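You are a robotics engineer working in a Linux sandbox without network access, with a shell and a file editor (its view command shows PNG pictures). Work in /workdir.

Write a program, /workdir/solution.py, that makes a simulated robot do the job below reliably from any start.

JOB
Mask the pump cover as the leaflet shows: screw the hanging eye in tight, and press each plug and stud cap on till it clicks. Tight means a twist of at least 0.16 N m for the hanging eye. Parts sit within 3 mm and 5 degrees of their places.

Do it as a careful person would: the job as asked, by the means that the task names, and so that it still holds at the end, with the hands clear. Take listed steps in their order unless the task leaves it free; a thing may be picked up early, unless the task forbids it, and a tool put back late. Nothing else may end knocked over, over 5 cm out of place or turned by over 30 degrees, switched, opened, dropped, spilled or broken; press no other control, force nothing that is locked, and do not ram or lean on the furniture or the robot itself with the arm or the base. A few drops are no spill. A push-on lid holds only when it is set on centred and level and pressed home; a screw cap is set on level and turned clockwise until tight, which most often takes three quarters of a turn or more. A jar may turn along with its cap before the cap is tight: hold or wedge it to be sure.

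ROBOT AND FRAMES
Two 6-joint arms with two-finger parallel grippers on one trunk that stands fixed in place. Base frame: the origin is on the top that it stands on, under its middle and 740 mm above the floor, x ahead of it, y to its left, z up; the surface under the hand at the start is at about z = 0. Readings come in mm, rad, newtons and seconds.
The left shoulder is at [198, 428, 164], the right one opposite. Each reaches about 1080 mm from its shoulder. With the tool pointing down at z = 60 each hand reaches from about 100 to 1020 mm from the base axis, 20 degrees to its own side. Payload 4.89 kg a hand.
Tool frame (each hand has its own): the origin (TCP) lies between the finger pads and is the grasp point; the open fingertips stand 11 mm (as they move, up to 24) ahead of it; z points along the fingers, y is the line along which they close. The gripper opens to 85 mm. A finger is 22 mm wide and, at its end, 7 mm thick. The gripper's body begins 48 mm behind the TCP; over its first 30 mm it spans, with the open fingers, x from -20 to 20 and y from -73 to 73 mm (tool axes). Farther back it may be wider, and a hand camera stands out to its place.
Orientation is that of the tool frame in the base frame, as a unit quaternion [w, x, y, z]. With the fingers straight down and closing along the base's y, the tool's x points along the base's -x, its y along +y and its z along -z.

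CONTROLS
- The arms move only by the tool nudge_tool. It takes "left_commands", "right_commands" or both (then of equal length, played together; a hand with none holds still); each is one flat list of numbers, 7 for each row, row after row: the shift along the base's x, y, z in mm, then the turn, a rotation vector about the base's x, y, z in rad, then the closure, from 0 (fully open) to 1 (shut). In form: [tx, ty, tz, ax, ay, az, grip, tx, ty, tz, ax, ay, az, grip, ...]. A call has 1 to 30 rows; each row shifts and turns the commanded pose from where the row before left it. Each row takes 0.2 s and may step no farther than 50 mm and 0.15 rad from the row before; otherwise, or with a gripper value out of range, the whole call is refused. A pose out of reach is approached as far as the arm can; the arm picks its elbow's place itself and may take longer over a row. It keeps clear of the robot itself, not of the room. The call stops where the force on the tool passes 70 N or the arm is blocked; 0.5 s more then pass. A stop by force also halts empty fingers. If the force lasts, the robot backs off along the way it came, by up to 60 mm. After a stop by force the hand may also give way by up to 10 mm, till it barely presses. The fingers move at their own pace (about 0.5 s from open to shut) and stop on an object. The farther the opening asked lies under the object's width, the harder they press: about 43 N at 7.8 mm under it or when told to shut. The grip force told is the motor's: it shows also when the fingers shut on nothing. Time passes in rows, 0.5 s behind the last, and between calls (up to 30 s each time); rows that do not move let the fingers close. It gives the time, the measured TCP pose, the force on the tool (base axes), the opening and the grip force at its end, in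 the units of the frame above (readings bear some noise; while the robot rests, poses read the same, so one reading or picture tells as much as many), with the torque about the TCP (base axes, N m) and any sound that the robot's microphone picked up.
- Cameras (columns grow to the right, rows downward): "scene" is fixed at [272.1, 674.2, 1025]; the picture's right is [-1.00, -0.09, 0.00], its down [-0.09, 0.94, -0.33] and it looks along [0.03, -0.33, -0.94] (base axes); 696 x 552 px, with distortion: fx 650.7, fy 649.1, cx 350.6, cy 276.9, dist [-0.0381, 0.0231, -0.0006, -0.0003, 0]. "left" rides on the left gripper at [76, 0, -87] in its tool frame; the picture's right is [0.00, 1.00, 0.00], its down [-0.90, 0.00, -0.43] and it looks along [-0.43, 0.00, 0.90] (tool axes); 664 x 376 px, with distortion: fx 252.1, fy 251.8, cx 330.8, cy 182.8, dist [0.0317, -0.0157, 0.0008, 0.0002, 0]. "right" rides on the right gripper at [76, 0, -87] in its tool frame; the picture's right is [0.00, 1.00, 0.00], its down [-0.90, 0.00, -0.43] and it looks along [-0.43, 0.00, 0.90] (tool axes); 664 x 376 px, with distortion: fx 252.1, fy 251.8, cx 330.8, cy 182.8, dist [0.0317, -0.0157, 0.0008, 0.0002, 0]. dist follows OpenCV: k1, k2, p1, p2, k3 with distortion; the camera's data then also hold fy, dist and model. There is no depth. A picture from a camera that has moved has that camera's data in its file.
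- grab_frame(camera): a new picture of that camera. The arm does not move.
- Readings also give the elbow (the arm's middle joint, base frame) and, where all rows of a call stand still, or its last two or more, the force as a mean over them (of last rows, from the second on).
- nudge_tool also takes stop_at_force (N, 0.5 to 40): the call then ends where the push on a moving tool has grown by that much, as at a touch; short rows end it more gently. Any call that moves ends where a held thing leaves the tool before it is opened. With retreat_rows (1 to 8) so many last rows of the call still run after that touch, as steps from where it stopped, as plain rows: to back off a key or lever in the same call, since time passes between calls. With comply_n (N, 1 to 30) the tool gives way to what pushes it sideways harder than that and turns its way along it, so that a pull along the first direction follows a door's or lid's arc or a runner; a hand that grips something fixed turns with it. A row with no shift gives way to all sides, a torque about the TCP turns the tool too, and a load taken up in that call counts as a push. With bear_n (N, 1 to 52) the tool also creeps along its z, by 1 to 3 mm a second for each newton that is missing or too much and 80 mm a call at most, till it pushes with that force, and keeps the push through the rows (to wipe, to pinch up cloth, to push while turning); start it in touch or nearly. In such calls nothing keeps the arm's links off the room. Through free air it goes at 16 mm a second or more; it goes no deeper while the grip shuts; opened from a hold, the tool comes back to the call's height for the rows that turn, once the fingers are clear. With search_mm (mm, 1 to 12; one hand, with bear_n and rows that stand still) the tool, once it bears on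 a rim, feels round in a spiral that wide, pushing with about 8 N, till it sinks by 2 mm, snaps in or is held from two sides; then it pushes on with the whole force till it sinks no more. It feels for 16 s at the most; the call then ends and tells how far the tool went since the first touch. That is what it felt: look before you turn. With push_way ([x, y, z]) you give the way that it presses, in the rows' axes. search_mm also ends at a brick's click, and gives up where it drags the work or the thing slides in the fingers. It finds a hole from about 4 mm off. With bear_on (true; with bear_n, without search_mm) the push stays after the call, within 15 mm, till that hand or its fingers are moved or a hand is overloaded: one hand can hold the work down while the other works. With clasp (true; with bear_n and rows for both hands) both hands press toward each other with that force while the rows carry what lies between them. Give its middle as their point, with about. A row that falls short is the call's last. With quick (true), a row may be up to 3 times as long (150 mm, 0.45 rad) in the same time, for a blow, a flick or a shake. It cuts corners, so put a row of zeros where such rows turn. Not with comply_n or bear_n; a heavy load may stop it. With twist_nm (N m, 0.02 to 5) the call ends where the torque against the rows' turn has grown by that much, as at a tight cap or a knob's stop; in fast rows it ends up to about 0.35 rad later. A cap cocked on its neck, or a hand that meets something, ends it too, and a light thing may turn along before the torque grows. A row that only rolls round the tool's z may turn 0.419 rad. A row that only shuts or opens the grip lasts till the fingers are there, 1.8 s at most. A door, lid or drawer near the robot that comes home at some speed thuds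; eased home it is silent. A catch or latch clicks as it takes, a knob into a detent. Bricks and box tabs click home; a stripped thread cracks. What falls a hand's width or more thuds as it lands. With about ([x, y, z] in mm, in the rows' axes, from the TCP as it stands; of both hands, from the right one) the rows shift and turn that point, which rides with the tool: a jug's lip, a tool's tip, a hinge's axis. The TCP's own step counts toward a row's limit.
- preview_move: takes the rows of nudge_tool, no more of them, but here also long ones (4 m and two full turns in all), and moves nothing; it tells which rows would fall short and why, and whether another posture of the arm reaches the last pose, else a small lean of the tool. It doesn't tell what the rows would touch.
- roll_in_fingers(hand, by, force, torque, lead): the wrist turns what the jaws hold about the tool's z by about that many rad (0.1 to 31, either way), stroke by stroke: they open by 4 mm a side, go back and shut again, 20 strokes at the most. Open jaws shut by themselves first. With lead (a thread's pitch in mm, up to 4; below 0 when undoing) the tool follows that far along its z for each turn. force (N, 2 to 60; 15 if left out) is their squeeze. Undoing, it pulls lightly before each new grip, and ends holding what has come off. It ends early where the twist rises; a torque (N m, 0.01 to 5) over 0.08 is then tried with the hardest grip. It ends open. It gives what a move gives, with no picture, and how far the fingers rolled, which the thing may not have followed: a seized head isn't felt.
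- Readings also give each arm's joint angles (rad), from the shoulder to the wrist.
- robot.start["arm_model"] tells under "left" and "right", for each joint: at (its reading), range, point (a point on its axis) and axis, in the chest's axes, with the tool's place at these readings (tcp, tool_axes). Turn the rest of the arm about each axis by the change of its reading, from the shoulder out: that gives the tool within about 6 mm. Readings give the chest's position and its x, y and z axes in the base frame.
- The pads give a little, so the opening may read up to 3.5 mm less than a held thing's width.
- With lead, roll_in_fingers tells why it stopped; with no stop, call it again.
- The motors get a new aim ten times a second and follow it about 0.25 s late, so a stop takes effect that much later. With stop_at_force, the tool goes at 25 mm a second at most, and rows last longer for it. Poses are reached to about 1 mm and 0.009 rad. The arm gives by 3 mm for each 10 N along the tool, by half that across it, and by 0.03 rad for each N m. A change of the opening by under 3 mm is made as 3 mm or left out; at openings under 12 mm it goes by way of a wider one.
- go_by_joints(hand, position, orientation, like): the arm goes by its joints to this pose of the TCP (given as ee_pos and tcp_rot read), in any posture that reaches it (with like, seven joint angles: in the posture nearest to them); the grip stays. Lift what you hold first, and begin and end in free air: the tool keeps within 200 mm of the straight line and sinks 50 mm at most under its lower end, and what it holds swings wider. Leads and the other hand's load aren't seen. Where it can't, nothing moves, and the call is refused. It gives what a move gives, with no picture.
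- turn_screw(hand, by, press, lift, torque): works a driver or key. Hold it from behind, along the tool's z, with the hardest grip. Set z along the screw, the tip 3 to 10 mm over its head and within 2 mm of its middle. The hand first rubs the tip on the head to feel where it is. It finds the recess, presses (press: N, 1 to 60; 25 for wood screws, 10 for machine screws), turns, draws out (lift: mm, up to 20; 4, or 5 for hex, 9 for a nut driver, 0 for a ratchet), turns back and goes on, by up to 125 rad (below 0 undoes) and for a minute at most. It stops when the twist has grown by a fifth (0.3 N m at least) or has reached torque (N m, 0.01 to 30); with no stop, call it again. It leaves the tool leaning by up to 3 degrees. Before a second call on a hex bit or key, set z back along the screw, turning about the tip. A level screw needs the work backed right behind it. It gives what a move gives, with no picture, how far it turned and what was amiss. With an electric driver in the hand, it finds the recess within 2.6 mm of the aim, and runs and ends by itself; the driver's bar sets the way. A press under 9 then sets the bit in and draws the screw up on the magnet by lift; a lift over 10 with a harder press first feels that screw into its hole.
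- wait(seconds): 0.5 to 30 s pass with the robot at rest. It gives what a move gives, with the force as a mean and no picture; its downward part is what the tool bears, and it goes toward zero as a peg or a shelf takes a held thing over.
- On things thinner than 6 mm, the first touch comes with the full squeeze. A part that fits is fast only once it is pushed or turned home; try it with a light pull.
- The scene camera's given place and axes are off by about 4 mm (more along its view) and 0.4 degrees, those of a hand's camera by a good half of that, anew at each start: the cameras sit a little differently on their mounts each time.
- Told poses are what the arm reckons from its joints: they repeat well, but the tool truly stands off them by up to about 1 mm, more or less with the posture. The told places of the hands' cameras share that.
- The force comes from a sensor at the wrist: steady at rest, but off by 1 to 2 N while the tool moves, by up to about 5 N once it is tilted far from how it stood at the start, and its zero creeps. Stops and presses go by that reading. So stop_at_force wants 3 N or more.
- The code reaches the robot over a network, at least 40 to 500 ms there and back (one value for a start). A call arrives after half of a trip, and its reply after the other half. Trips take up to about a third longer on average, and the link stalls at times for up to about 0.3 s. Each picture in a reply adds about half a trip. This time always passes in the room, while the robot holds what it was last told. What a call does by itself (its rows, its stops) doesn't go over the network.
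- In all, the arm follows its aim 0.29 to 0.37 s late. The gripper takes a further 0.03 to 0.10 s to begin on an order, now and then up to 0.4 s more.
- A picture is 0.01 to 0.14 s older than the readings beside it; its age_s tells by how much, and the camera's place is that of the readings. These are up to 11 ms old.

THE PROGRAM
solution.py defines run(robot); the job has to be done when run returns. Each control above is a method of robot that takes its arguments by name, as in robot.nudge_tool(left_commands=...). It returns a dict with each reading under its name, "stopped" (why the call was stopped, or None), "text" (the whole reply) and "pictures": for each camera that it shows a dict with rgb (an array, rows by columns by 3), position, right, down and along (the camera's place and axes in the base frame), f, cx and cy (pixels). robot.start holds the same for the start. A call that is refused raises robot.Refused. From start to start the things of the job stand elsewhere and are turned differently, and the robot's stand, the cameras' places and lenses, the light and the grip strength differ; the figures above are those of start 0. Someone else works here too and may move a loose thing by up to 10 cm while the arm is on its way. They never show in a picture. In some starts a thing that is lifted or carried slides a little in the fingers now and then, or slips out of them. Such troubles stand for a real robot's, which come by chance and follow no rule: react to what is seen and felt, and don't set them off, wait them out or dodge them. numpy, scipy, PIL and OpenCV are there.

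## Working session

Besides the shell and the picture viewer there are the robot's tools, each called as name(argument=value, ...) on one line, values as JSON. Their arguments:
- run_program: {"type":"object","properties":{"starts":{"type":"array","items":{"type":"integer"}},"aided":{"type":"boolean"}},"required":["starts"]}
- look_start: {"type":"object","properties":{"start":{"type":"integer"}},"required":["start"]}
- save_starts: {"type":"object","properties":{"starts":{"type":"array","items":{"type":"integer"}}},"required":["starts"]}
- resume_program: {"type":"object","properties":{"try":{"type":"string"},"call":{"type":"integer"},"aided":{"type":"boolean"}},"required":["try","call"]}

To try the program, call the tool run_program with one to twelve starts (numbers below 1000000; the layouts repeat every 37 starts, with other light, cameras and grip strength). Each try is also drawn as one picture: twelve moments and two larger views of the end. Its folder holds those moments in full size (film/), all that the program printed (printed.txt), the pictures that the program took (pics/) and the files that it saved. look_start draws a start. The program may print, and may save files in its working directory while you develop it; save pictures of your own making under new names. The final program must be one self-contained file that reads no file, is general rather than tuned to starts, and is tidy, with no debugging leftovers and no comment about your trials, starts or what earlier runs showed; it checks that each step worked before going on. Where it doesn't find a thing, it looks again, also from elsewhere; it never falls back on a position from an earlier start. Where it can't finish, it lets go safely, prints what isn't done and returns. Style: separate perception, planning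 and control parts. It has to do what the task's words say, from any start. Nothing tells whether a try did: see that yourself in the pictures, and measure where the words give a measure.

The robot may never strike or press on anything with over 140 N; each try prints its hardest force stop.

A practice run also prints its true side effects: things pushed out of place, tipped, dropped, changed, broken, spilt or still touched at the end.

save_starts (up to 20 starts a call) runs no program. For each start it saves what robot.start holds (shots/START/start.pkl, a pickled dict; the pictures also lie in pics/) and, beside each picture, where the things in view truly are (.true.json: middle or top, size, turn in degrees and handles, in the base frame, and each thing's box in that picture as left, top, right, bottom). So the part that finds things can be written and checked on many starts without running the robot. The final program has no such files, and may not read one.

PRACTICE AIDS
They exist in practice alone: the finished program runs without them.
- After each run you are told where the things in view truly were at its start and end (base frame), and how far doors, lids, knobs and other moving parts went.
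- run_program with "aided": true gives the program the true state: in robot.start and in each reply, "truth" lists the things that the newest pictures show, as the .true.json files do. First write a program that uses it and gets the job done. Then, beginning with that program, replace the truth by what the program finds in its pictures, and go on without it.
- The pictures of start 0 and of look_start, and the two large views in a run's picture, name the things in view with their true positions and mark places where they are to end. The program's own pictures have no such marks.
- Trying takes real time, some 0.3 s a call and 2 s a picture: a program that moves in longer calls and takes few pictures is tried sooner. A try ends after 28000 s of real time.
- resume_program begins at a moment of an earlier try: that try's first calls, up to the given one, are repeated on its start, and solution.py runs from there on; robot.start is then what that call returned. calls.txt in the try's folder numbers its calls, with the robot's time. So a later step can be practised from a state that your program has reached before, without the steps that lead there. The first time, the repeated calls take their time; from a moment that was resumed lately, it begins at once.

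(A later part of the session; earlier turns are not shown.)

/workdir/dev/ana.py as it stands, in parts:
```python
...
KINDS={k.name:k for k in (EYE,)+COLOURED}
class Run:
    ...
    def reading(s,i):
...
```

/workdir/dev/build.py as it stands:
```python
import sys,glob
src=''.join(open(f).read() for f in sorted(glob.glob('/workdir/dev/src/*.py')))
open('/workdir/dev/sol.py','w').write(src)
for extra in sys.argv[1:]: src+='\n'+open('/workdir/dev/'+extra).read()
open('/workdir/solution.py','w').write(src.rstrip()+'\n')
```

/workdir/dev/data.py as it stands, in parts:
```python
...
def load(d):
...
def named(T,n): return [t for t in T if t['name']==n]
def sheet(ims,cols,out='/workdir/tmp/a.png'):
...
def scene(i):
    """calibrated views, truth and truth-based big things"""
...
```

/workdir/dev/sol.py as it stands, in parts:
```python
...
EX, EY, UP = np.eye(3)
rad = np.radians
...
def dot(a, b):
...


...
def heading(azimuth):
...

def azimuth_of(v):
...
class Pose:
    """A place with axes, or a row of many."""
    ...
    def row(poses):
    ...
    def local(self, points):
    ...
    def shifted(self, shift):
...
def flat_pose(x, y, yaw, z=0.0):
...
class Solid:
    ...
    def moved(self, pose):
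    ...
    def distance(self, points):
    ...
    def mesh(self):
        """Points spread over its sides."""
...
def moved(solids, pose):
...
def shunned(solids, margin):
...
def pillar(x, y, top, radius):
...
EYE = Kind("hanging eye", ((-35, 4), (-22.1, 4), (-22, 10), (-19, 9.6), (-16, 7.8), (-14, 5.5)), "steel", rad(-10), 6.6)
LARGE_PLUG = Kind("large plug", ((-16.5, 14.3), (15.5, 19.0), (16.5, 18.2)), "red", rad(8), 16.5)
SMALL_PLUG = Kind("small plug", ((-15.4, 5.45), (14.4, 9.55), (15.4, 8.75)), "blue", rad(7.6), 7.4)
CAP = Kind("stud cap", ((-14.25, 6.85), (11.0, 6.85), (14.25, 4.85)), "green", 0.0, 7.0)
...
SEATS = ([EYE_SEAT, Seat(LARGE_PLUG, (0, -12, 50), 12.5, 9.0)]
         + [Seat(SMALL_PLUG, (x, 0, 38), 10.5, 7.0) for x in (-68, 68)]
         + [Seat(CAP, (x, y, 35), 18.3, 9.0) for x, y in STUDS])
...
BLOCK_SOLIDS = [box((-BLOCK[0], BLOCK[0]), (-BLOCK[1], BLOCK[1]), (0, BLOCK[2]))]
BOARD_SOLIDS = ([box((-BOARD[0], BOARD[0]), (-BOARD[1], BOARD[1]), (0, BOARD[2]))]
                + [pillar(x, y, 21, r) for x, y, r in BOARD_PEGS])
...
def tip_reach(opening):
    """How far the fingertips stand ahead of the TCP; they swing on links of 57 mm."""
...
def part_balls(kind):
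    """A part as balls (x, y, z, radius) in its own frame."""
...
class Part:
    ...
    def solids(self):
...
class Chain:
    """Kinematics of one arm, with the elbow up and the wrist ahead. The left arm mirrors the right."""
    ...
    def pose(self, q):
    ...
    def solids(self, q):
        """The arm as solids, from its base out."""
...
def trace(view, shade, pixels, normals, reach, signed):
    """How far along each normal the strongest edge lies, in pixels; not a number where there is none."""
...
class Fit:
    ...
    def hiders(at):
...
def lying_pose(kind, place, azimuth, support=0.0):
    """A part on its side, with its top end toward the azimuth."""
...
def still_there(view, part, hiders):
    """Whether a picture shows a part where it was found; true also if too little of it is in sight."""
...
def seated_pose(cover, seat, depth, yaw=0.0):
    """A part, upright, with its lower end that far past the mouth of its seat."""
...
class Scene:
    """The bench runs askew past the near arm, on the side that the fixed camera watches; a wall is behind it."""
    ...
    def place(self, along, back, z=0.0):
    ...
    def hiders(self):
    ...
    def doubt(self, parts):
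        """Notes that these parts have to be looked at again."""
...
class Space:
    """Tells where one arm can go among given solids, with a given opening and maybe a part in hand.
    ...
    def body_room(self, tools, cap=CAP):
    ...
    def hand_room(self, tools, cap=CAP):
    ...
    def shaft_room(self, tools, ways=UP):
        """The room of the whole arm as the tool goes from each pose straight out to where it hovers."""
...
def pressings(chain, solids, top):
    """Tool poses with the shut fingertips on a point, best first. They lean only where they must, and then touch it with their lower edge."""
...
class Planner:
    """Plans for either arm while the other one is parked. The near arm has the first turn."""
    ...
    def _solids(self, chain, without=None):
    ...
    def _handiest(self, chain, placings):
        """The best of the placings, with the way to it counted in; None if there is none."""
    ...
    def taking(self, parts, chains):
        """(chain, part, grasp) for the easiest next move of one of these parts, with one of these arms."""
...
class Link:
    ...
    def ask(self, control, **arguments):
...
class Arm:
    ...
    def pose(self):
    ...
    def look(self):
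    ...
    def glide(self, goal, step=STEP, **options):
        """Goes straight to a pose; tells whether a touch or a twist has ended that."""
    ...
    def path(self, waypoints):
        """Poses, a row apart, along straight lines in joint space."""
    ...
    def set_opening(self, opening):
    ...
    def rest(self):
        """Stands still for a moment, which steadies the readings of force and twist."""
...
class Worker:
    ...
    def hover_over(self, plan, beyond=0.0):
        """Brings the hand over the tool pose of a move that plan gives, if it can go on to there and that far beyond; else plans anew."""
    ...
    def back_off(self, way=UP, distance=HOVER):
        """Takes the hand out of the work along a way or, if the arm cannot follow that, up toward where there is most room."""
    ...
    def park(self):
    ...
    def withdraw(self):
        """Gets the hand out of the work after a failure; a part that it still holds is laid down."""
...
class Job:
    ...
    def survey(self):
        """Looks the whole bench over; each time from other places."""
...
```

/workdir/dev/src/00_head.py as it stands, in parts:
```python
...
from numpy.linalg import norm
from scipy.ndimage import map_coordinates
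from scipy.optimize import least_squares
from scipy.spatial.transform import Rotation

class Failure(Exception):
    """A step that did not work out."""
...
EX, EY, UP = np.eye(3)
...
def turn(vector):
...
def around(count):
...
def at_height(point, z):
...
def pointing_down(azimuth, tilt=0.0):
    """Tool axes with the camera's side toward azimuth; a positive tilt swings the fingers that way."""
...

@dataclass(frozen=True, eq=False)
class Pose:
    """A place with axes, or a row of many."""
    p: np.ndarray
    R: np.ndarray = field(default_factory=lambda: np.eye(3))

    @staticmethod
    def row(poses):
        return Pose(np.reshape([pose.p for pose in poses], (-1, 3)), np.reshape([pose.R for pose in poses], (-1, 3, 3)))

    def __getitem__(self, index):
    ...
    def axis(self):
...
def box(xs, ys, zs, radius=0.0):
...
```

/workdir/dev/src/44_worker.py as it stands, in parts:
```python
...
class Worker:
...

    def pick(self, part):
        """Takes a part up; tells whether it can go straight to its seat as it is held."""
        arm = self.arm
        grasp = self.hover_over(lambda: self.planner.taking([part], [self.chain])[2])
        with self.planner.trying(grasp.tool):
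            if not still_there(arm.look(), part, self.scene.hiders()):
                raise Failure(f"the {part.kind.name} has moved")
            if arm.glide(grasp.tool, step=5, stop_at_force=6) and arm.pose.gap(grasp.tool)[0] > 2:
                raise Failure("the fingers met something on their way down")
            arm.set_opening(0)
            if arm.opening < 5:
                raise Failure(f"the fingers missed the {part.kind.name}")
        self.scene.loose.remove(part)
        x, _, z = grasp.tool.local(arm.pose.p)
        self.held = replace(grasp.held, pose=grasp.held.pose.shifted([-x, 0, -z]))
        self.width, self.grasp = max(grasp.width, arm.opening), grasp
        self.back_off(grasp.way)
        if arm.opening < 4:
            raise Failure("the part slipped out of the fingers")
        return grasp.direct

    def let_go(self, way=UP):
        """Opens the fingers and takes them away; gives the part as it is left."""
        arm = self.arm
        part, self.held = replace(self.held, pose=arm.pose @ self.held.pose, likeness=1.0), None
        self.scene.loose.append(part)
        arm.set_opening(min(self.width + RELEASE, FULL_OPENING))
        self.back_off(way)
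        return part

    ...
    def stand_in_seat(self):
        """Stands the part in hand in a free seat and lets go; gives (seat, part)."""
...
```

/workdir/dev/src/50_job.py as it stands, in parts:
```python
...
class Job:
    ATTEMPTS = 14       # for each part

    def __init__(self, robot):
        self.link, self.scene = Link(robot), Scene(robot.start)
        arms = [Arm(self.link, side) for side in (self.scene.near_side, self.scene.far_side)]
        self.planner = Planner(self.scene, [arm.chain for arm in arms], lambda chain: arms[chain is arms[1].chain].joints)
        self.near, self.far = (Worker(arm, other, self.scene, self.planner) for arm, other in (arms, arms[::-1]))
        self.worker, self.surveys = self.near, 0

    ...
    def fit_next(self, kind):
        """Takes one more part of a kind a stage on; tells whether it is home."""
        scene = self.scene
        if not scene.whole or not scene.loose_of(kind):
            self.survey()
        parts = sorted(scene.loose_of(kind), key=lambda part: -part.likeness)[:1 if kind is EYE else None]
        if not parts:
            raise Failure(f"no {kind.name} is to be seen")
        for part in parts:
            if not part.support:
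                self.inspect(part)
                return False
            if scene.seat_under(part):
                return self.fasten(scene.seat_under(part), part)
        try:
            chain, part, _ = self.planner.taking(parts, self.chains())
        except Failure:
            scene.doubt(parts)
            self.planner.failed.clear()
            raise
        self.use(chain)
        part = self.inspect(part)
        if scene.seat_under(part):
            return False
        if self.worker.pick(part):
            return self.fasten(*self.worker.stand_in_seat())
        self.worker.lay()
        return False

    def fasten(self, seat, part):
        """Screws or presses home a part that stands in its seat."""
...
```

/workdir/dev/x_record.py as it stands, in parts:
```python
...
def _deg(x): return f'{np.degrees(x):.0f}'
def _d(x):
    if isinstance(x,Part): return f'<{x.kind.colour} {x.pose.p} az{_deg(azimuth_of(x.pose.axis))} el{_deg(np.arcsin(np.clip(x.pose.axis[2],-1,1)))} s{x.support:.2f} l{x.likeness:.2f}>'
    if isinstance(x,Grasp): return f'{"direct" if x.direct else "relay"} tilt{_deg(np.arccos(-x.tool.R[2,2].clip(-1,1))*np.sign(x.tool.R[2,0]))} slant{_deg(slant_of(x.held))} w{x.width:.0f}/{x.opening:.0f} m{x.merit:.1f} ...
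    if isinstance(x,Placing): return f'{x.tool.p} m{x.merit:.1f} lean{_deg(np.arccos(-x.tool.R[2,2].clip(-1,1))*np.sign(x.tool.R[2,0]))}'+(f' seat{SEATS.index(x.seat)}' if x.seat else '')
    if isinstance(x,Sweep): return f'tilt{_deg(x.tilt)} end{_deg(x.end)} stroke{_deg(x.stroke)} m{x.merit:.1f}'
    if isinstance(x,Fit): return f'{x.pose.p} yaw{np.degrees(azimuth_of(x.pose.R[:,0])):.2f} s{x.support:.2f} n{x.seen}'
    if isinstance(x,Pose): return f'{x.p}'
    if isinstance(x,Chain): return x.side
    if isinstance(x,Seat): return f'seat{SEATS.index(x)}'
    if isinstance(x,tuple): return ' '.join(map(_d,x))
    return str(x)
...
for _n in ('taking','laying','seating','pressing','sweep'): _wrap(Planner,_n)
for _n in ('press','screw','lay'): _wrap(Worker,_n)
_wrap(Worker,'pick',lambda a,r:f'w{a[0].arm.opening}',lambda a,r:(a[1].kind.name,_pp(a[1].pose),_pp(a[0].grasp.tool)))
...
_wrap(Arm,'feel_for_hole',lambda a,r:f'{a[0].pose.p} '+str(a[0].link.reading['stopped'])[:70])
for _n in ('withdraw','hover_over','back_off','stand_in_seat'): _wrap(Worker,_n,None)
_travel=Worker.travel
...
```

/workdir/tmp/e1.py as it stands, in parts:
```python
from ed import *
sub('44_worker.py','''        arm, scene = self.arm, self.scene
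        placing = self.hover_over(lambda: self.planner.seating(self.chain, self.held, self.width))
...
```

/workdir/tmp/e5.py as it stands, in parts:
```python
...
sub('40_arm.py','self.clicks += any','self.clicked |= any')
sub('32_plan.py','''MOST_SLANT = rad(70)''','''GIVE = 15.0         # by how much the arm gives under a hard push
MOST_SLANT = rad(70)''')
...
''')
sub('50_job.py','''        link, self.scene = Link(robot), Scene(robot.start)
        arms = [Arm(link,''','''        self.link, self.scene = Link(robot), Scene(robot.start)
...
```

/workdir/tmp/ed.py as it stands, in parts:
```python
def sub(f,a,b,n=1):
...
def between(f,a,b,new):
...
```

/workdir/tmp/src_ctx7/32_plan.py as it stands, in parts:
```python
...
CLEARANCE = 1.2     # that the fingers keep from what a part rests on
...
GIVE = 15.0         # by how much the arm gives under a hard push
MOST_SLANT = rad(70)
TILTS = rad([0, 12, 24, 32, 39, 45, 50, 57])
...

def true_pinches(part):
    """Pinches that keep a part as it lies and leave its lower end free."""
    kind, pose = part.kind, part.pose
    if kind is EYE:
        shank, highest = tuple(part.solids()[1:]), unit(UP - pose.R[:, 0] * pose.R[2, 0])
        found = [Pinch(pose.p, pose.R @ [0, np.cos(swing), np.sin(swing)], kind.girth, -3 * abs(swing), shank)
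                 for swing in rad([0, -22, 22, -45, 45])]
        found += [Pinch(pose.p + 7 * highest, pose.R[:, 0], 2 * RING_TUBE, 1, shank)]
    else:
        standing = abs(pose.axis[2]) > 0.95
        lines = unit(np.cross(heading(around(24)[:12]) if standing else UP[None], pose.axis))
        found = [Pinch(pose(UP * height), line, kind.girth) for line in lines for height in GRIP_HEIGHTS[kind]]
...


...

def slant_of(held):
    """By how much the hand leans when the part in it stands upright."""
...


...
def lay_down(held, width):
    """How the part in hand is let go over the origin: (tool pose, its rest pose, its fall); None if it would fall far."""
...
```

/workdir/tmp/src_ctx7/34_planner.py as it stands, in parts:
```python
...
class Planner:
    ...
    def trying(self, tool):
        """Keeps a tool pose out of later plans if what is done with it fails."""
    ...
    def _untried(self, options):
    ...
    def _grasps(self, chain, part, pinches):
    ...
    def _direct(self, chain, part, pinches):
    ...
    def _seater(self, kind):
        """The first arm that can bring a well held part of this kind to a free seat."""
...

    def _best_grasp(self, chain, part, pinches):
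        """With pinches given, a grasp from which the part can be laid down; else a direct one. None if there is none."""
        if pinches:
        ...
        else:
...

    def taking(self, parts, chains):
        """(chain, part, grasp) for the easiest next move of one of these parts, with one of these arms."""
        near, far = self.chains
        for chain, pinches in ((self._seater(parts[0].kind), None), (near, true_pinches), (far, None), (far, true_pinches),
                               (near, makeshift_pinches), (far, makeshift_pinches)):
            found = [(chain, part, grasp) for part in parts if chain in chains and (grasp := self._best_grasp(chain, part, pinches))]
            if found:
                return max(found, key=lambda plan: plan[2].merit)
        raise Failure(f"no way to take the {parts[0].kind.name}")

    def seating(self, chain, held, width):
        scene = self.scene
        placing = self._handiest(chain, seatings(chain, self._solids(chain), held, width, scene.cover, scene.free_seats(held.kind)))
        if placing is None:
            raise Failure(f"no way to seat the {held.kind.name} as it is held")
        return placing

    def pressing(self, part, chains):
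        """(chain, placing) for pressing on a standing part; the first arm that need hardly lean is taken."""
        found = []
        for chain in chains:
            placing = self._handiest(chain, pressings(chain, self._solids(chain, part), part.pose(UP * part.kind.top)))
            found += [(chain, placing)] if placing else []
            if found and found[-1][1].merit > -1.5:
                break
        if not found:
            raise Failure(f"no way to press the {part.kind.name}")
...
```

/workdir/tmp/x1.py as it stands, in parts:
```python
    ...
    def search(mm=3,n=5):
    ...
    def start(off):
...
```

View /workdir/tmp/a.png

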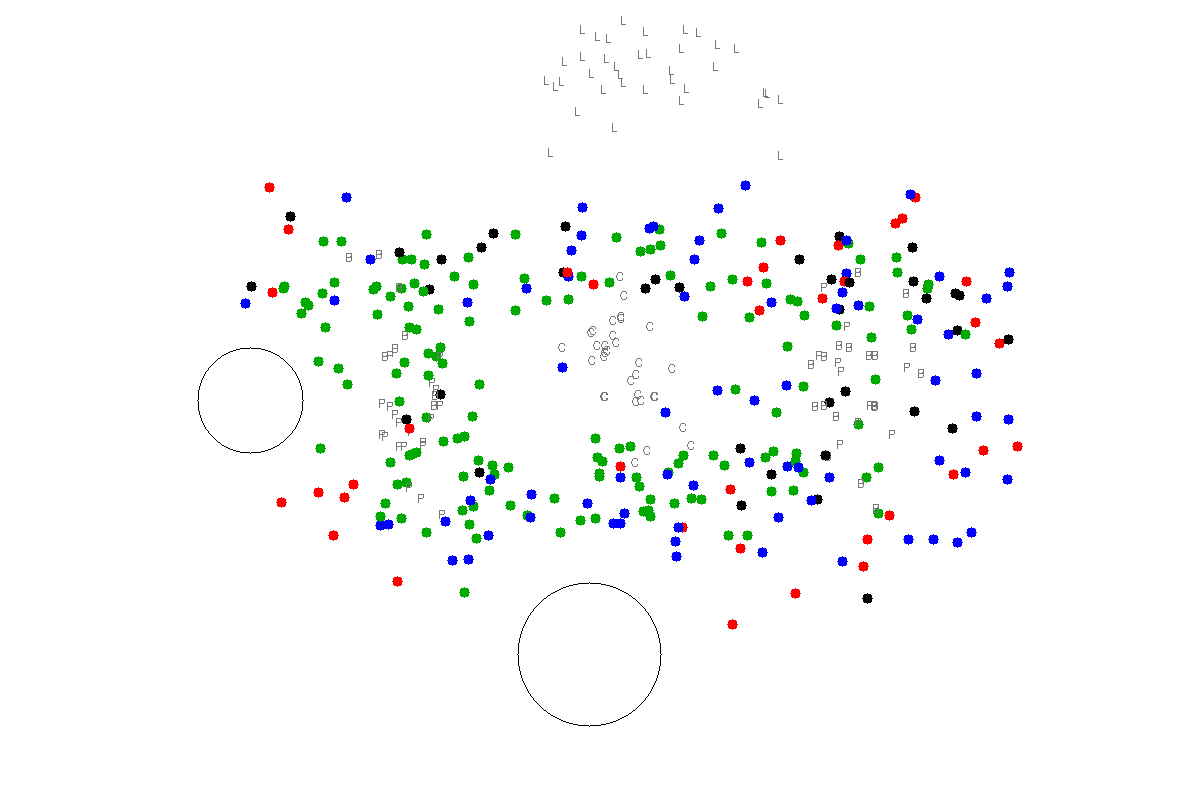

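```bash
cd /workdir && export OMP_NUM_THREADS=1 && cat > tmp/w.py <<'EOF'
import sys,time; sys.path.insert(0,'/workdir/dev')
from ana import *
LAY=pickle.load(open('/workdir/tmp/layouts.pkl','rb'))
UV=np.array([(np.dot(t['centre'],Scene(st).along),np.dot(t['centre'],Scene(st).back)) for st,T in LAY.values() for t in T if t['name'] in KINDS])
def world(i,kind):
    st,T=LAY[i]; sc=Scene(st); fp=lambda t,d=0:flat_pose(*t['centre'][:2],rad(t['yaw']+d))
    sc.cover=fp(named(T,'pump cover')[0]); t=named(T,'leaflet')[0]; lf=fp(t) if fp(t).R[:,1]@sc.back>0 else fp(t,180); sc.leaflet=lf@Pose(np.array([0,-96.,0]))
    sc.holders=moved(BLOCK_SOLIDS,fp(named(T,'plug block')[0]))+moved(BOARD_SOLIDS,fp(named(T,'peg board')[0])); sc.whole=True
    chains=[Chain(s,st) for s in (sc.near_side,sc.far_side)]; pl=Planner(sc,chains,lambda c:np.array([0,0,1.8,1.8,1.57,0]))
    sc.fitted={s:Part(s.kind,seated_pose(sc.cover,s,s.depth)) for s in SEATS[:{CAP:6,SMALL_PLUG:3,EYE:0,LARGE_PLUG:1}[kind]]}
    return sc,pl,chains
def sample(rng,sc,chains,kind):
    obst=sc.solids()[2:]
    while True:
        u,v=UV[rng.integers(len(UV))]+rng.normal(0,25,2); p=sc.place(u,v)
        part=Part(kind,lying_pose(kind,p,rng.uniform(0,7)) if kind is not LARGE_PLUG else Pose(p+16.5*UP),1.,1.); b=part_balls(kind)
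        gap=min((s.distance(part.pose(b[:,:3]))-b[:,3]).min() for s in obst); r=norm((p-chains[0].shoulder)[:2])
        if gap>0 and r>125 and norm(p)>78: return part,gap,r
EOF
cat > tmp/m1.py <<'EOF'
import sys; sys.path.insert(0,'/workdir/tmp')
from w import *
old=Chain.solids
Chain.solids=lambda s,q:(lambda L:shunned(L[:2],20)+L[2:])(old(s,q))
rng=np.random.default_rng(int(sys.argv[1])); t0=time.time(); n=m=0; bad=[]
while time.time()-t0<float(sys.argv[2]):
    i=int(rng.integers(37)); kind=[CAP,CAP,CAP,CAP,SMALL_PLUG,SMALL_PLUG,EYE,LARGE_PLUG][rng.integers(8)]
    sc,pl,chains=world(i,kind); part,gap,r=sample(rng,sc,chains,kind); n+=1
    if gap>30 and r>200: continue
    m+=1; sc.loose=[part]
    try: pl.taking([part],chains)
    except Failure: print(i,kind.name,part.pose.p,round(gap,1),round(r),round(norm(part.pose.p)),flush=True); bad.append((i,kind.name,part.pose.p,part.pose.R))
print(n,m,len(bad)); pickle.dump(bad,open(f'tmp/bad{sys.argv[1]}.pkl','wb'))
EOF
python3 tmp/m1.py 1 500 > tmp/m1a.txt & python3 tmp/m1.py 2 500 > tmp/m1b.txt; wait; cat tmp/m1a.txt tmp/m1b.txt
```

```text
367 165 0
29 small plug [ 200.54 -123.21    7.4 ] 0.4 328 235
375 185 1
```

```bash
cd /workdir && export OMP_NUM_THREADS=1 && cat > tmp/m2.py <<'EOF'
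import sys; sys.path.insert(0,'/workdir/tmp')
from w import *
old=Chain.solids
Chain.solids=lambda s,q:(lambda L:shunned(L[:2],20)+L[2:])(old(s,q))
mode=sys.argv[1]; rng=np.random.default_rng(3); t0=time.time(); n=0; bad=[]; allp=[]
while time.time()-t0<float(sys.argv[2]):
    i=int(rng.integers(37)); kind=[CAP,CAP,CAP,CAP,SMALL_PLUG,SMALL_PLUG,EYE,LARGE_PLUG][rng.integers(8)]
    sc,pl,chains=world(i,kind); obst=sc.solids()[2:]+[pillar(*chains[0].shoulder[:2],100,75)]; b=part_balls(kind)
    while True:
        if mode=='cover': p=sc.cover([rng.uniform(-105,105),rng.uniform(-70,70),0]); z=12.2
        else: p=chains[0].shoulder+heading(azimuth_of(sc.back)+rng.uniform(-1.7,1.7))*rng.uniform(80,130); z=0
        part=Part(kind,lying_pose(kind,p,rng.uniform(0,7),z),1.,1.)
        if min((s.distance(part.pose(b[:,:3]))-b[:,3]).min() for s in obst)>-.3: break
    n+=1; sc.loose=[part]; r=norm((p-chains[0].shoulder)[:2])
    try: pl.taking([part],chains); allp.append((r,1))
    except Failure: allp.append((r,0)); bad.append((i,kind.name,part.pose.p,part.pose.R)); mode=='cover' and print(i,kind.name,sc.cover.local(part.pose.p),round(r),flush=True)
print(n,len(bad)); pickle.dump(bad,open(f'tmp/bad{mode}.pkl','wb')); a=np.array(allp)
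if mode!='cover': print([(lo,int(((a[:,0]//10*10)==lo).sum()),int(a[(a[:,0]//10*10)==lo,1].sum())) for lo in range(80,130,10)])
EOF
python3 tmp/m2.py cover 400 > tmp/m1a.txt & python3 tmp/m2.py base 400 > tmp/m1b.txt; wait; cat tmp/m1a.txt tmp/m1b.txt
```

```text
22 small plug [-42.39  33.85  19.6 ] 360
24 stud cap [ 41.67 -29.12  19.2 ] 267
5 small plug [35.6  23.68 19.6 ] 359
20 stud cap [-38.24  16.61  19.2 ] 358
26 stud cap [-20.04  23.15  19.2 ] 353
7 stud cap [-46.22 -22.44  19.2 ] 238
16 hanging eye [-33.52  37.67  18.8 ] 325
17 hanging eye [ 33.5  -47.39  18.8 ] 275
13 stud cap [44.76 33.33 19.2 ] 290
5 small plug [16.26 27.63 19.6 ] 362
8 small plug [-43.16 -24.61  19.6 ] 282
36 11
57 27
[(80, 3, 0), (90, 14, 0), (100, 15, 6), (110, 17, 16), (120, 8, 8)]
```

```bash
cd /workdir && export OMP_NUM_THREADS=1 && cat > tmp/f1.py <<'EOF'
import sys,re; sys.path.insert(0,'/workdir/dev')
from ana import *
for d in sorted(glob.glob(sys.argv[1]+'/trace.txt')):
    L=open(d).read().splitlines(); obj=pickle.load(open(d[:-9]+'obj.pkl','rb')); cover=Pose(*[x for n,i,x in obj if n=='calibrate'][0][0])
    for k,l in enumerate(L):
        if '!!' in l and 'no way' not in l and 'no free' not in l:
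            nxt=next((x for x in L[k:] if '] inspect <' in x),'')
            m=re.search(r'<(\w+) \[([^\]]+)\]',nxt); w=''
            if m: p=np.array(m[2].split(),float); w=f'{m[1]} incover{cover.local(p).round()} rbase{norm([p[0]-60,abs(p[1])-420]):.0f}'
            print(d.split('/')[1],l[:75],'->',w)
EOF
python3 tmp/f1.py 'runs/03[012]_*'
```

```text
030_start20 [405] !! pick the fingers missed the stud cap -> green incover[ 316. -200.    7.] rbase238
030_start23 [54] !! hover_over the part slipped out of the fingers -> steel incover[-56. 146.   7.] rbase446
030_start23 [137] !! fit_next the hanging eye does not stand in its seat -> steel incover[59. 34. 19.] rbase328
030_start23 [386] !! hover_over the part slipped out of the fingers -> blue incover[-111.  110.    7.] rbase425
030_start32 [76] !! back_off the part slipped out of the fingers -> steel incover[-184.   78.    7.] rbase435
030_start32 [413] !! fit_next the stud cap does not stand in its seat -> green incover[-67.  56.  26.] rbase369
030_start32 [479] !! pick the stud cap has moved -> green incover[296.  63.   7.] rbase397
030_start32 [495] !! pick the stud cap has moved -> green incover[296.  63.   7.] rbase397
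030_start34 [95] !! fit_next the cover is not where it was -> 
030_start34 [130] !! fit_next no hanging eye is to be seen -> 
030_start34 [167] !! fit_next no hanging eye is to be seen -> 
030_start34 [231] !! inspect the hanging eye is not where it was seen -> 
030_start34 [246] !! inspect the hanging eye is not where it was seen -> 
030_start34 [263] !! inspect the hanging eye is not where it was seen -> 
030_start34 [300] !! fit_next no hanging eye is to be seen -> 
030_start34 [337] !! fit_next no hanging eye is to be seen -> 
030_start34 [373] !! fit_next no hanging eye is to be seen -> 
030_start34 [409] !! fit_next no hanging eye is to be seen -> 
030_start51 [536] !! pick the fingers missed the stud cap -> green incover[-302. -175.    7.] rbase486
031_start38 [483] !! pick the stud cap has moved -> green incover[167. 124.   7.] rbase193
031_start41 [401] !! pick the fingers missed the stud cap -> green incover[290. 131.   7.] rbase512
031_start42 [77] !! hover_over the part slipped out of the fingers -> steel incover[-283.  105.    7.] rbase519
031_start42 [377] !! hover_over the part slipped out of the fingers -> blue incover[-193. -172.    7.] rbase248
031_start42 [458] !! hover_over the part slipped out of the fingers -> green incover[26. 61. 19.] rbase395
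031_start42 [537] !! hover_over the part slipped out of the fingers -> green incover[ 198. -183.    7.] rbase251
031_start42 [676] !! fit_next the stud cap does not stand in its seat -> green incover[ -93. -102.    7.] rbase247
031_start48 [616] !! hover_over the part slipped out of the fingers -> green incover[-152.  146.   14.] rbase371
031_start59 [115] !! stand_in_seat the hanging eye does not go into its seat -> steel incover[-310.   84.   15.] rbase332
031_start69 [400] !! pick the stud cap has moved -> green incover[297.  63.   7.] rbase397
032_start40 [52] !! back_off the part slipped out of the fingers -> steel incover[238. 225.   7.] rbase288
032_start43 [75] !! back_off the part slipped out of the fingers -> steel incover[-59. 128.   7.] rbase377
032_start44 [396] !! stand_in_seat the stud cap does not go into its seat -> green incover[ 75. 152.   7.] rbase411
032_start45 [52] !! back_off the part slipped out of the fingers -> steel incover[-15. 122.   7.] rbase426
032_start45 [243] !! stand_in_seat the large plug does not go into its seat -> red incover[153. 132.  17.] rbase467
032_start55 [385] !! hover_over the part slipped out of the fingers -> green incover[-141.  -94.    7.] rbase257
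032_start62 [248] !! hover_over the part slipped out of the fingers -> blue incover[105.  33.  19.] rbase361
032_start62 [487] !! pick the fingers missed the stud cap -> green incover[-26. 230.   7.] rbase146
```

```bash
cd /workdir && cp -r dev/src tmp/src_ctx8 && cat > dev/x_drag.py <<'EOF'
def run(robot):
    np.set_printoptions(precision=0,suppress=True)
    job=Job(robot); job.far.arm.glide(job.far.arm.aim.shifted(UP * max(400 - job.far.arm.pose.p[2], 0)), step=15); job.far.park(); job.survey()
    w=job.worker; arm=w.arm; sc=job.scene
    def truth(part,p):
        r=job.link.ask('grab_frame',camera=arm.side); T=[np.array(t['centre']) for t in r['truth'] if t['name']==part.kind.name]
        return min(T,key=lambda c:norm(c-p)) if T else np.zeros(3)
    k=int(robot.start['right_ee_pos'][0])
    for part in list(sc.loose):
        if not part.clear: continue
        k+=1; skew=(0,90,45)[k%3]; force=(5,10)[k//3%2]
        balls=part_balls(part.kind); tops=part.pose(balls[:,:3])+np.outer(balls[:,3],UP); top=tops[tops[:,2]>tops[:,2].max()-.5].mean(0)
        if part.kind is LARGE_PLUG: top=part.pose(UP*16.5)
        S=job.planner._solids(w.chain,part); ways=[40*heading(azimuth_of(part.pose.axis)+rad(a)) for a in (skew,-skew,180+skew,180-skew)]
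        way=max(ways,key=lambda d:min(s.distance(part.pose.p+d) for s in S[1:]+w.chain.solids(arm.joints)[:1]))
        sp=Space(w.chain,S,0); P=[p for p in pressings(w.chain,S,top)[:24] if sp.shaft_room(Pose.row([p.tool.shifted(way)]))[0]>1]
        if not P: continue
        try:
            tool=w.hover_over(lambda:job.planner._handiest(w.chain,P)).tool; a=truth(part,part.pose.p)
            arm.glide(tool.shifted(UP*9),step=5,stop_at_force=6); arm.rest(); idle=arm.force
            arm.glide(tool.shifted(-4*UP),step=.8,stop_at_force=4); f0=arm.force-idle; z0=arm.pose.p
            arm.glide(arm.aim.shifted(way),step=2,bear_n=force,push_way=[0,0,-1]); f1=arm.force-idle; z1=arm.pose.p; st=job.link.reading['stopped']
            w.back_off(); arm.set_opening(60); b=truth(part,a+way)
            print(part.kind.colour,'skew',skew,'N',force,'way',way,'tool',z1-z0,'part',b-a,f0,f1,st)
        except Failure as e: print(e); w.withdraw()
EOF
python3 dev/build.py x_drag.py
```

```text
(no output)
```

run_program(starts=[1,2,3], aided=true)

```text
start 1: the program ran to its end; ended at 208 s after 113 calls; force stops 0; side effects: none; picture: runs/035_start1/film.png
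truly, at the start (base frame, mm): pump cover middle [332.0, 190.0, 25.0], turned 129.0 degrees; large plug middle [456.0, 269.0, 17.0], turned 113.0 degrees; small plug middle [356.0, 357.0, 7.0], turned 5.0 degrees; small plug middle [206.0, 317.0, 7.0], turned -70.0 degrees; stud cap middle [126.0, 178.0, 7.0], turned 21.0 degrees; stud cap middle [217.0, 271.0, 7.0], turned -111.0 degrees; stud cap middle [120.0, 226.0, 7.0], turned -132.0 degrees; stud cap middle [288.0, 367.0, 7.0], turned -89.0 degrees; hanging eye middle [427.0, 415.0, 8.0], turned 96.0 degrees; leaflet middle [504.0, -2.0, 133.0], turned -136.0 degrees; peg board middle [159.0, 103.0, 11.0], turned -135.0 degrees
truly, at the end (base frame, mm): pump cover middle [332.0, 190.0, 25.0], turned 129.0 degrees; large plug middle [428.0, 268.0, 17.0], turned 92.0 degrees; small plug middle [373.0, 353.0, 8.0], turned -27.0 degrees; small plug middle [207.0, 317.0, 7.0], turned -70.0 degrees; stud cap middle [124.0, 176.0, 7.0], turned -71.0 degrees; stud cap middle [225.0, 285.0, 15.0], turned 68.0 degrees; stud cap middle [114.0, 232.0, 7.0], turned 138.0 degrees; stud cap middle [272.0, 371.0, 7.0], turned 161.0 degrees; hanging eye middle [395.0, 441.0, 8.0], turned -32.0 degrees; peg board middle [159.0, 103.0, 11.0], turned -135.0 degrees; plug block middle [533.0, 388.0, 11.0], turned -145.0 degrees; leaflet middle [504.0, -2.0, 133.0], turned -136.0 degrees
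steel skew 45 N 5 way [-32.  24.   0.] tool [-32.  23.  -6.] part [-32.  26.   0.] [ 0. -0.  0.] [ 0. -1.  0.] None
red skew 0 N 10 way [-40.   0.   0.] tool [-40.   0.   3.] part [-28.  -1.   0.] [-0. -0.  0.] [-2.  0.  3.] None
blue skew 90 N 10 way [ 39. -10.   0.] tool [ 38. -10.  -9.] part [17. -4.  1.] [0. 0. 2.] [ 1. -0.  1.] None
green skew 0 N 5 way [-37. -14.   0.] tool [-37. -14.  -8.] part [-2. -2.  0.] [ 1. -0.  2.] [ 1. -0.  0.] None
a move fell short: out of reach
a move fell short: out of reach
green skew 0 N 10 way [13. 38.  0.] tool [14. 37. -7.] part [ 8. 14.  8.] [0. 1. 1.] [-2. -2. 12.] None

start 2: the program ran to its end; ended at 225 s after 113 calls; force stops 1, the hardest at 70 N; side effects: none; picture: runs/035_start2/film.png
truly, at the start (base frame, mm): pump cover middle [286.0, 193.0, 25.0], turned -135.0 degrees; large plug middle [215.0, 309.0, 17.0], turned 153.0 degrees; small plug middle [455.0, 557.0, 7.0], turned 43.0 degrees; small plug middle [529.0, 415.0, 7.0], turned -16.0 degrees; stud cap middle [146.0, 169.0, 7.0], turned -118.0 degrees; stud cap middle [410.0, 169.0, 7.0], turned 37.0 degrees; stud cap middle [108.0, -30.0, 7.0], turned -119.0 degrees; hanging eye middle [312.0, 381.0, 8.0], turned 57.0 degrees; leaflet middle [521.0, 37.0, 133.0], turned -127.0 degrees; plug block middle [363.0, 448.0, 11.0], turned -124.0 degrees; peg board middle [63.0, 117.0, 11.0], turned -134.0 degrees
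truly, at the end (base frame, mm): pump cover middle [286.0, 193.0, 25.0], turned -135.0 degrees; large plug middle [187.0, 314.0, 17.0], turned 120.0 degrees; small plug middle [540.0, 406.0, 8.0], turned -38.0 degrees; stud cap middle [146.0, 169.0, 7.0], turned -118.0 degrees; stud cap middle [417.0, 166.0, 7.0], turned -57.0 degrees; stud cap middle [125.0, -38.0, 7.0], turned -28.0 degrees; hanging eye middle [309.0, 381.0, 8.0], turned 53.0 degrees; leaflet middle [521.0, 37.0, 133.0], turned -127.0 degrees; plug block middle [363.0, 448.0, 11.0], turned -124.0 degrees; peg board middle [64.0, 117.0, 11.0], turned -133.0 degrees
a move fell short: out of reach
red skew 0 N 10 way [-40.   0.   0.] tool [-40.  -0.  -3.] part [-28.   5.   0.] [-0. -1.  0.] [-0. -0.  0.] None
blue skew 90 N 10 way [ 32. -23.   0.] tool [ 31. -24. -16.] part [11. -9.  1.] [ 0. -0.  1.] [0. 1. 1.] None
blue skew 45 N 10 way [18. 36.  0.] tool [ 16.  35. -19.] part [8. 5. 1.] [-0.  0.  1.] [-2. -1.  4.] None
green skew 0 N 5 way [40. -1.  0.] tool [ 40.   0. -18.] part [ 0. -7.  0.] [ 0. -1.  2.] [-1. -0.  0.] None
green skew 90 N 5 way [ 35. -20.   0.] tool [ 35. -18.  -6.] part [17. -8.  0.] [1. 0. 1.] [-0.  0. -1.] None
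green skew 0 N 10 way [32. 24.  0.] tool [14. 11. -1.] part [ 7. -3.  0.] [0. 1. 0.] [-1.  0. -0.] stopped in row 13 (left hand): the force on the tool passed its limit at 70 N (the readings are from after the stop); the commanded pose is now the measured one

start 3: the program ran to its end; ended at 196 s after 102 calls; force stops 0; side effects: none; picture: runs/035_start3/film.png
truly, at the start (base frame, mm): pump cover middle [277.0, 255.0, 25.0], turned 43.0 degrees; large plug middle [590.0, 423.0, 17.0], turned -156.0 degrees; small plug middle [512.0, 332.0, 7.0], turned -116.0 degrees; small plug middle [498.0, 471.0, 7.0], turned -2.0 degrees; stud cap middle [322.0, 147.0, 7.0], turned 118.0 degrees; stud cap middle [213.0, 354.0, 7.0], turned -2.0 degrees; stud cap middle [67.0, 243.0, 19.0], turned -110.0 degrees; hanging eye middle [297.0, 577.0, 8.0], turned 151.0 degrees; leaflet middle [523.0, 88.0, 133.0], turned -151.0 degrees; plug block middle [360.0, 519.0, 11.0], turned -116.0 degrees
truly, at the end (base frame, mm): pump cover middle [277.0, 255.0, 25.0], turned 43.0 degrees; large plug middle [607.0, 400.0, 17.0], turned -141.0 degrees; small plug middle [514.0, 334.0, 7.0], turned -96.0 degrees; small plug middle [499.0, 470.0, 7.0], turned -10.0 degrees; stud cap middle [311.0, 134.0, 7.0], turned -131.0 degrees; stud cap middle [126.0, 312.0, 7.0], turned 14.0 degrees; stud cap middle [213.0, 354.0, 7.0], turned -2.0 degrees; stud cap middle [54.0, 248.0, 19.0], turned 104.0 degrees; hanging eye middle [297.0, 581.0, 8.0], turned 153.0 degrees; leaflet middle [523.0, 88.0, 133.0], turned -151.0 degrees; peg board middle [37.0, 186.0, 11.0], turned -162.0 degrees; plug block middle [360.0, 519.0, 11.0], turned -116.0 degrees
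steel skew 90 N 10 way [-36.  17.   0.] tool [-34.  16. -20.] part [0. 4. 0.] [-0.  0.  1.] [ 5. -6. 13.] None
red skew 45 N 10 way [ 28. -28.   0.] tool [ 29. -28.  -0.] part [ 17. -23.   0.] [0. 0. 1.] [ 2. -1.  6.] None
blue skew 0 N 5 way [-28.  29.   0.] tool [-27.  30. -14.] part [2. 2. 0.] [-0. -0.  1.] [-1.  0. -0.] None
blue skew 90 N 5 way [ 37. -15.   0.] tool [ 35. -15. -18.] part [ 1. -1.  0.] [ 0. -0.  1.] [-4.  2.  7.] None
green skew 45 N 5 way [-34.  21.   0.] tool [-34.  23. -14.] part [-13.   5.   0.] [ 0. -0.  2.] [ 0. -0. -0.] None
green skew 45 N 10 way [-12. -38.   0.] tool [-12. -38.  -6.] part [-11. -13.   0.] [ 0. -1.  1.] [0. 0. 0.] None
```

```bash
cd /workdir && export OMP_NUM_THREADS=1 && python3 dev/build.py && cat > tmp/m3.py <<'EOF'
import sys; sys.path.insert(0,'/workdir/tmp')
from w import *
def draw(sc,part,extra=(),k=3,half=55):
    im=np.full((2*half*k,2*half*k,3),255,np.uint8); px=lambda P:np.round(np.stack([(P[...,0]-part.pose.p[0]+half)*k,(half-P[...,1]+part.pose.p[1])*k],-1)).astype(np.int32)
    for L,c in ((sc.solids(part)[2:],(90,90,90)),(part.solids(),(0,160,0)),(extra,(255,0,0))):
        for s in L:
            if s.mesh[:,2].min()<80: cv2.polylines(im,[cv2.convexHull(px(s.mesh))],True,c,1)
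    return im
if __name__=='__main__':
    ims=[]
    for i,n,p,R in pickle.load(open('tmp/badcover.pkl','rb'))+pickle.load(open('tmp/bad2.pkl','rb')):
        sc,pl,ch=world(i,KINDS[n]); ims.append(draw(sc,Part(KINDS[n],Pose(p,R))))
    sheet(ims,4)
EOF
python3 tmp/m3.py
```

```text
(no output)
```

View /workdir/tmp/a.png

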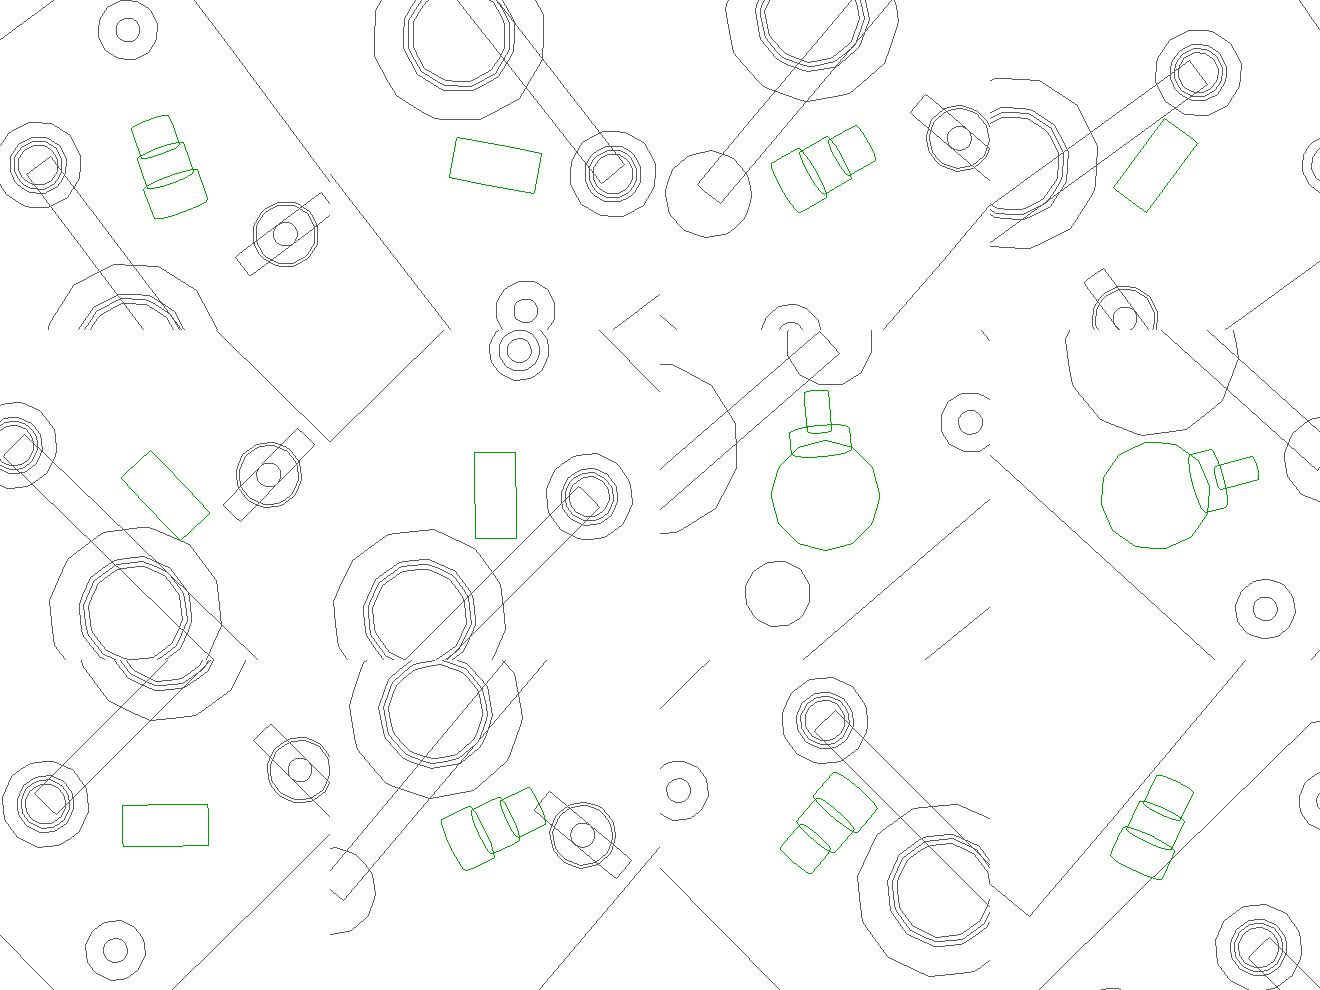

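```bash
cd /workdir/tmp && export OMP_NUM_THREADS=1 && cat > e6.py <<'EOF'
from ed import *
sub('32_plan.py','''def true_pinches(part):''','''@dataclass(frozen=True, eq=False)
class Shove:
    """A level push with the shut fingertips, from a tool pose beside a part."""
    tool: Pose
    shift: np.ndarray
    merit: float
    opening, way = 0.0, UP


def true_pinches(part):''')
sub('32_plan.py','''def slant_of(held):''','''def shoves(chain, solids, part):
    """Ways to push a part toward more room, best first."""
    balls = part_balls(part.kind)
    middles, radii = part.pose(balls[:, :3]), balls[:, 3]
    level = max((middles[:, 2] - radii).min(), 0) + 4
    walls = [solid for solid in solids if solid.mesh[:, 2].max() > level] + chain.solids(np.zeros(6))[:1]

    def room_at(shift):
        return min((wall.distance(middles + shift) - radii).min() for wall in walls)

    space, touch, found = Space(chain, solids, 0), Space(chain, part.solids(), 0), []
    axes = np.array([pointing_down(azimuth, tilt) @ turn(EX * lean)
                     for azimuth, tilt, lean in product(around(12), rad([0, 20, -20, 40, -40]), rad([0, 18, -18, 36, -36]))])
    tips = axes[:, :, 2] * tip_reach(0) * [1, 1, 0] + np.outer((axes[:, 2] @ space.hand[:, :3].T).min(1), UP)
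    for way, aside in product(heading(around(16)), (0, -9, 9)):
        rooms = [room_at(way * SHOVE * share) for share in (0, 0.3, 0.6, 1, 1.6)]
        if min(rooms) < min(rooms[0], 0) - 2 or rooms[-1] < min(rooms[0], 20):
            continue
        tools = Pose(at_height(middles.mean(0), level) + aside * np.cross(UP, way) - 40 * way - tips, axes)
        for _ in range(5):
            tools = tools.shifted(np.outer(touch.hand_room(tools, 12.0) - 2, way))
        for share in (0, 1, 0.5):
            tools = tools[space.hand_room(tools.shifted(way * SHOVE * share), 2.0) > CLEARANCE]
        room = np.minimum(Space(chain, solids + part.solids(), 0).shaft_room(tools), space.shaft_room(tools.shifted(way * SHOVE)))
        merits = 0.2 * min(rooms[-1] - rooms[0], 20) + 0.15 * space.body_room(tools, 20.0) - 0.2 * abs(aside) - 3 * tools.axis[:, 2]
        found += [Shove(tools[k], way * SHOVE, merits[k]) for k in np.flatnonzero(room > CLEARANCE)]
    return sorted(found, key=lambda shove: -shove.merit)


def slant_of(held):''')
sub('32_plan.py','''MOST_SLANT =''','''SHOVE = 24.0        # how far the fingertips go to push a part out of a corner
MOST_SLANT =''')
between('34_planner.py','    def _best_grasp(','    def seating(','''    def taking(self, parts, chains):
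        """(chain, part, move) for the easiest next move of one of these parts, with one of these arms.

        Best is a grasp that leads straight to a seat, next one from which the part is laid down and taken anew, last a shove.
        """
        def direct(chain, part):
            return self._direct(chain, part, true_pinches(part))

        def indirect(chain, part, pinches=true_pinches):
            return (grasp for grasp in self._grasps(chain, part, pinches(part)) if lay_down(grasp.held, grasp.width))

        def makeshift(chain, part):
            return indirect(chain, part, makeshift_pinches)

        def shoving(chain, part):
            return self._untried(shoves(chain, self._solids(chain, part), part))

        near, far = self.chains
        for chain, moves in ((self._seater(parts[0].kind), direct), (near, indirect), (far, direct), (far, indirect),
                             (near, makeshift), (far, makeshift), (near, shoving), (far, shoving)):
            found = [(chain, part, move) for part in parts if chain in chains for move in islice(moves(chain, part), 1)]
            if found:
                return max(found, key=lambda plan: plan[2].merit)
        raise Failure(f"no way to take the {parts[0].kind.name}")

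''')
between('44_worker.py','    def pick(self, part):','    def let_go(','''    def reach_for(self, part):
        """Brings the fingers down at a part; gives the grasp or the shove that they are ready for."""
        arm = self.arm
        move = self.hover_over(lambda: self.planner.taking([part], [self.chain])[2])
        with self.planner.trying(move.tool):
            if not still_there(arm.look(), part, self.scene.hiders()):
                raise Failure(f"the {part.kind.name} has moved")
            if arm.glide(move.tool, step=5, stop_at_force=6) and arm.pose.gap(move.tool)[0] > 2:
                raise Failure("the fingers met something on their way down")
        return move

    def shove(self, part, shove):
        self.scene.doubt([part])
        self.planner.failed.append(shove.tool)      # if the part stays, another shove is tried
        self.arm.glide(shove.tool.shifted(shove.shift), step=1.5, stop_at_force=5)
        self.back_off()

    def pick(self, part, grasp):
        arm = self.arm
        with self.planner.trying(grasp.tool):
            arm.set_opening(0)
            if arm.opening < 5:
                raise Failure(f"the fingers missed the {part.kind.name}")
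        self.scene.loose.remove(part)
        x, _, z = grasp.tool.local(arm.pose.p)
        self.held = replace(grasp.held, pose=grasp.held.pose.shifted([-x, 0, -z]))
        self.width, self.grasp = max(grasp.width, arm.opening), grasp
        self.back_off(grasp.way)
        if arm.opening < 4:
            raise Failure("the part slipped out of the fingers")

''')
sub('50_job.py','''        if self.worker.pick(part):
            return self.fasten(*self.worker.stand_in_seat())
''','''        move = self.worker.reach_for(part)
        if isinstance(move, Shove):
            self.worker.shove(part, move)
            return False
        self.worker.pick(part, move)
        if move.direct:
            return self.fasten(*self.worker.stand_in_seat())
''')
sub('50_job.py','ATTEMPTS = 14 ','ATTEMPTS = 20 ')
sub('00_head.py','''from scipy.ndimage import map_coordinates
from scipy.optimize import least_squares
''','')
EOF
python3 e6.py && cd .. && python3 - <<'EOF'
s=open('dev/x_record.py').read()
s=s.replace("    if isinstance(x,Sweep)","    if isinstance(x,Shove): return f'SHOVE {x.tool.p} by{x.shift} lean{_deg(np.arccos(-x.tool.R[2,2].clip(-1,1)))} m{x.merit:.1f}'\n    if isinstance(x,Sweep)")
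s=s.replace("('press','screw','lay')","('press','screw','lay','shove')").replace("('withdraw','hover_over',","('withdraw','hover_over','reach_for',")
open('dev/x_record.py','w').write(s)
EOF
python3 dev/build.py && cat > tmp/m4.py <<'EOF'
import sys; sys.path.insert(0,'/workdir/tmp')
from w import *
from m3 import draw
old=Chain.solids
Chain.solids=lambda s,q:(lambda L:shunned(L[:2],20)+L[2:])(old(s,q))
ims=[]; cases=pickle.load(open('tmp/badcover.pkl','rb'))+pickle.load(open('tmp/bad2.pkl','rb')); P=lying_pose(CAP,np.array([15.5,288.5,0]),rad(37)); cases.append((31,'stud cap',P.p,P.R))
for i,n,p,R in cases:
    sc,pl,ch=world(i,KINDS[n]); part=Part(KINDS[n],Pose(p,R),1.,1.); out=[]; t0=time.time(); im=None
    for k in range(4):
        sc.loose=[part]
        try: c,_,m=pl.taking([part],ch)
        except Failure: out.append('NONE'); break
        if not isinstance(m,Shove): out.append('grasp'); break
        out.append(f'{c.side} shove lean{np.degrees(np.arccos(-m.tool.R[2,2].clip(-1,1))):.0f} m{m.merit:.1f}')
        if im is None: im=draw(sc,part,[box((-11,11),(-7,7),(tip_reach(0)-8,tip_reach(0))).moved(T) for T in (m.tool,m.tool.shifted(m.shift))])
        part=replace(part,pose=part.pose.shifted(m.shift*.85))
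    print(i,n,out,round(time.time()-t0),flush=True); ims.append(im if im is not None else draw(sc,part))
sheet(ims,5)
EOF
python3 tmp/m4.py
```

```text
22 small plug ['NONE'] 25
24 stud cap ['NONE'] 19
5 small plug ['NONE'] 15
20 stud cap ['NONE'] 18
26 stud cap ['NONE'] 24
7 stud cap ['NONE'] 27
16 hanging eye ['NONE'] 18
17 hanging eye ['right shove lean27 m3.8', 'grasp'] 22
13 stud cap ['left shove lean40 m1.0', 'grasp'] 28
5 small plug ['left shove lean18 m5.5', 'grasp'] 38
8 small plug ['NONE'] 21
29 small plug ['NONE'] 13
31 stud cap ['grasp'] 9
```

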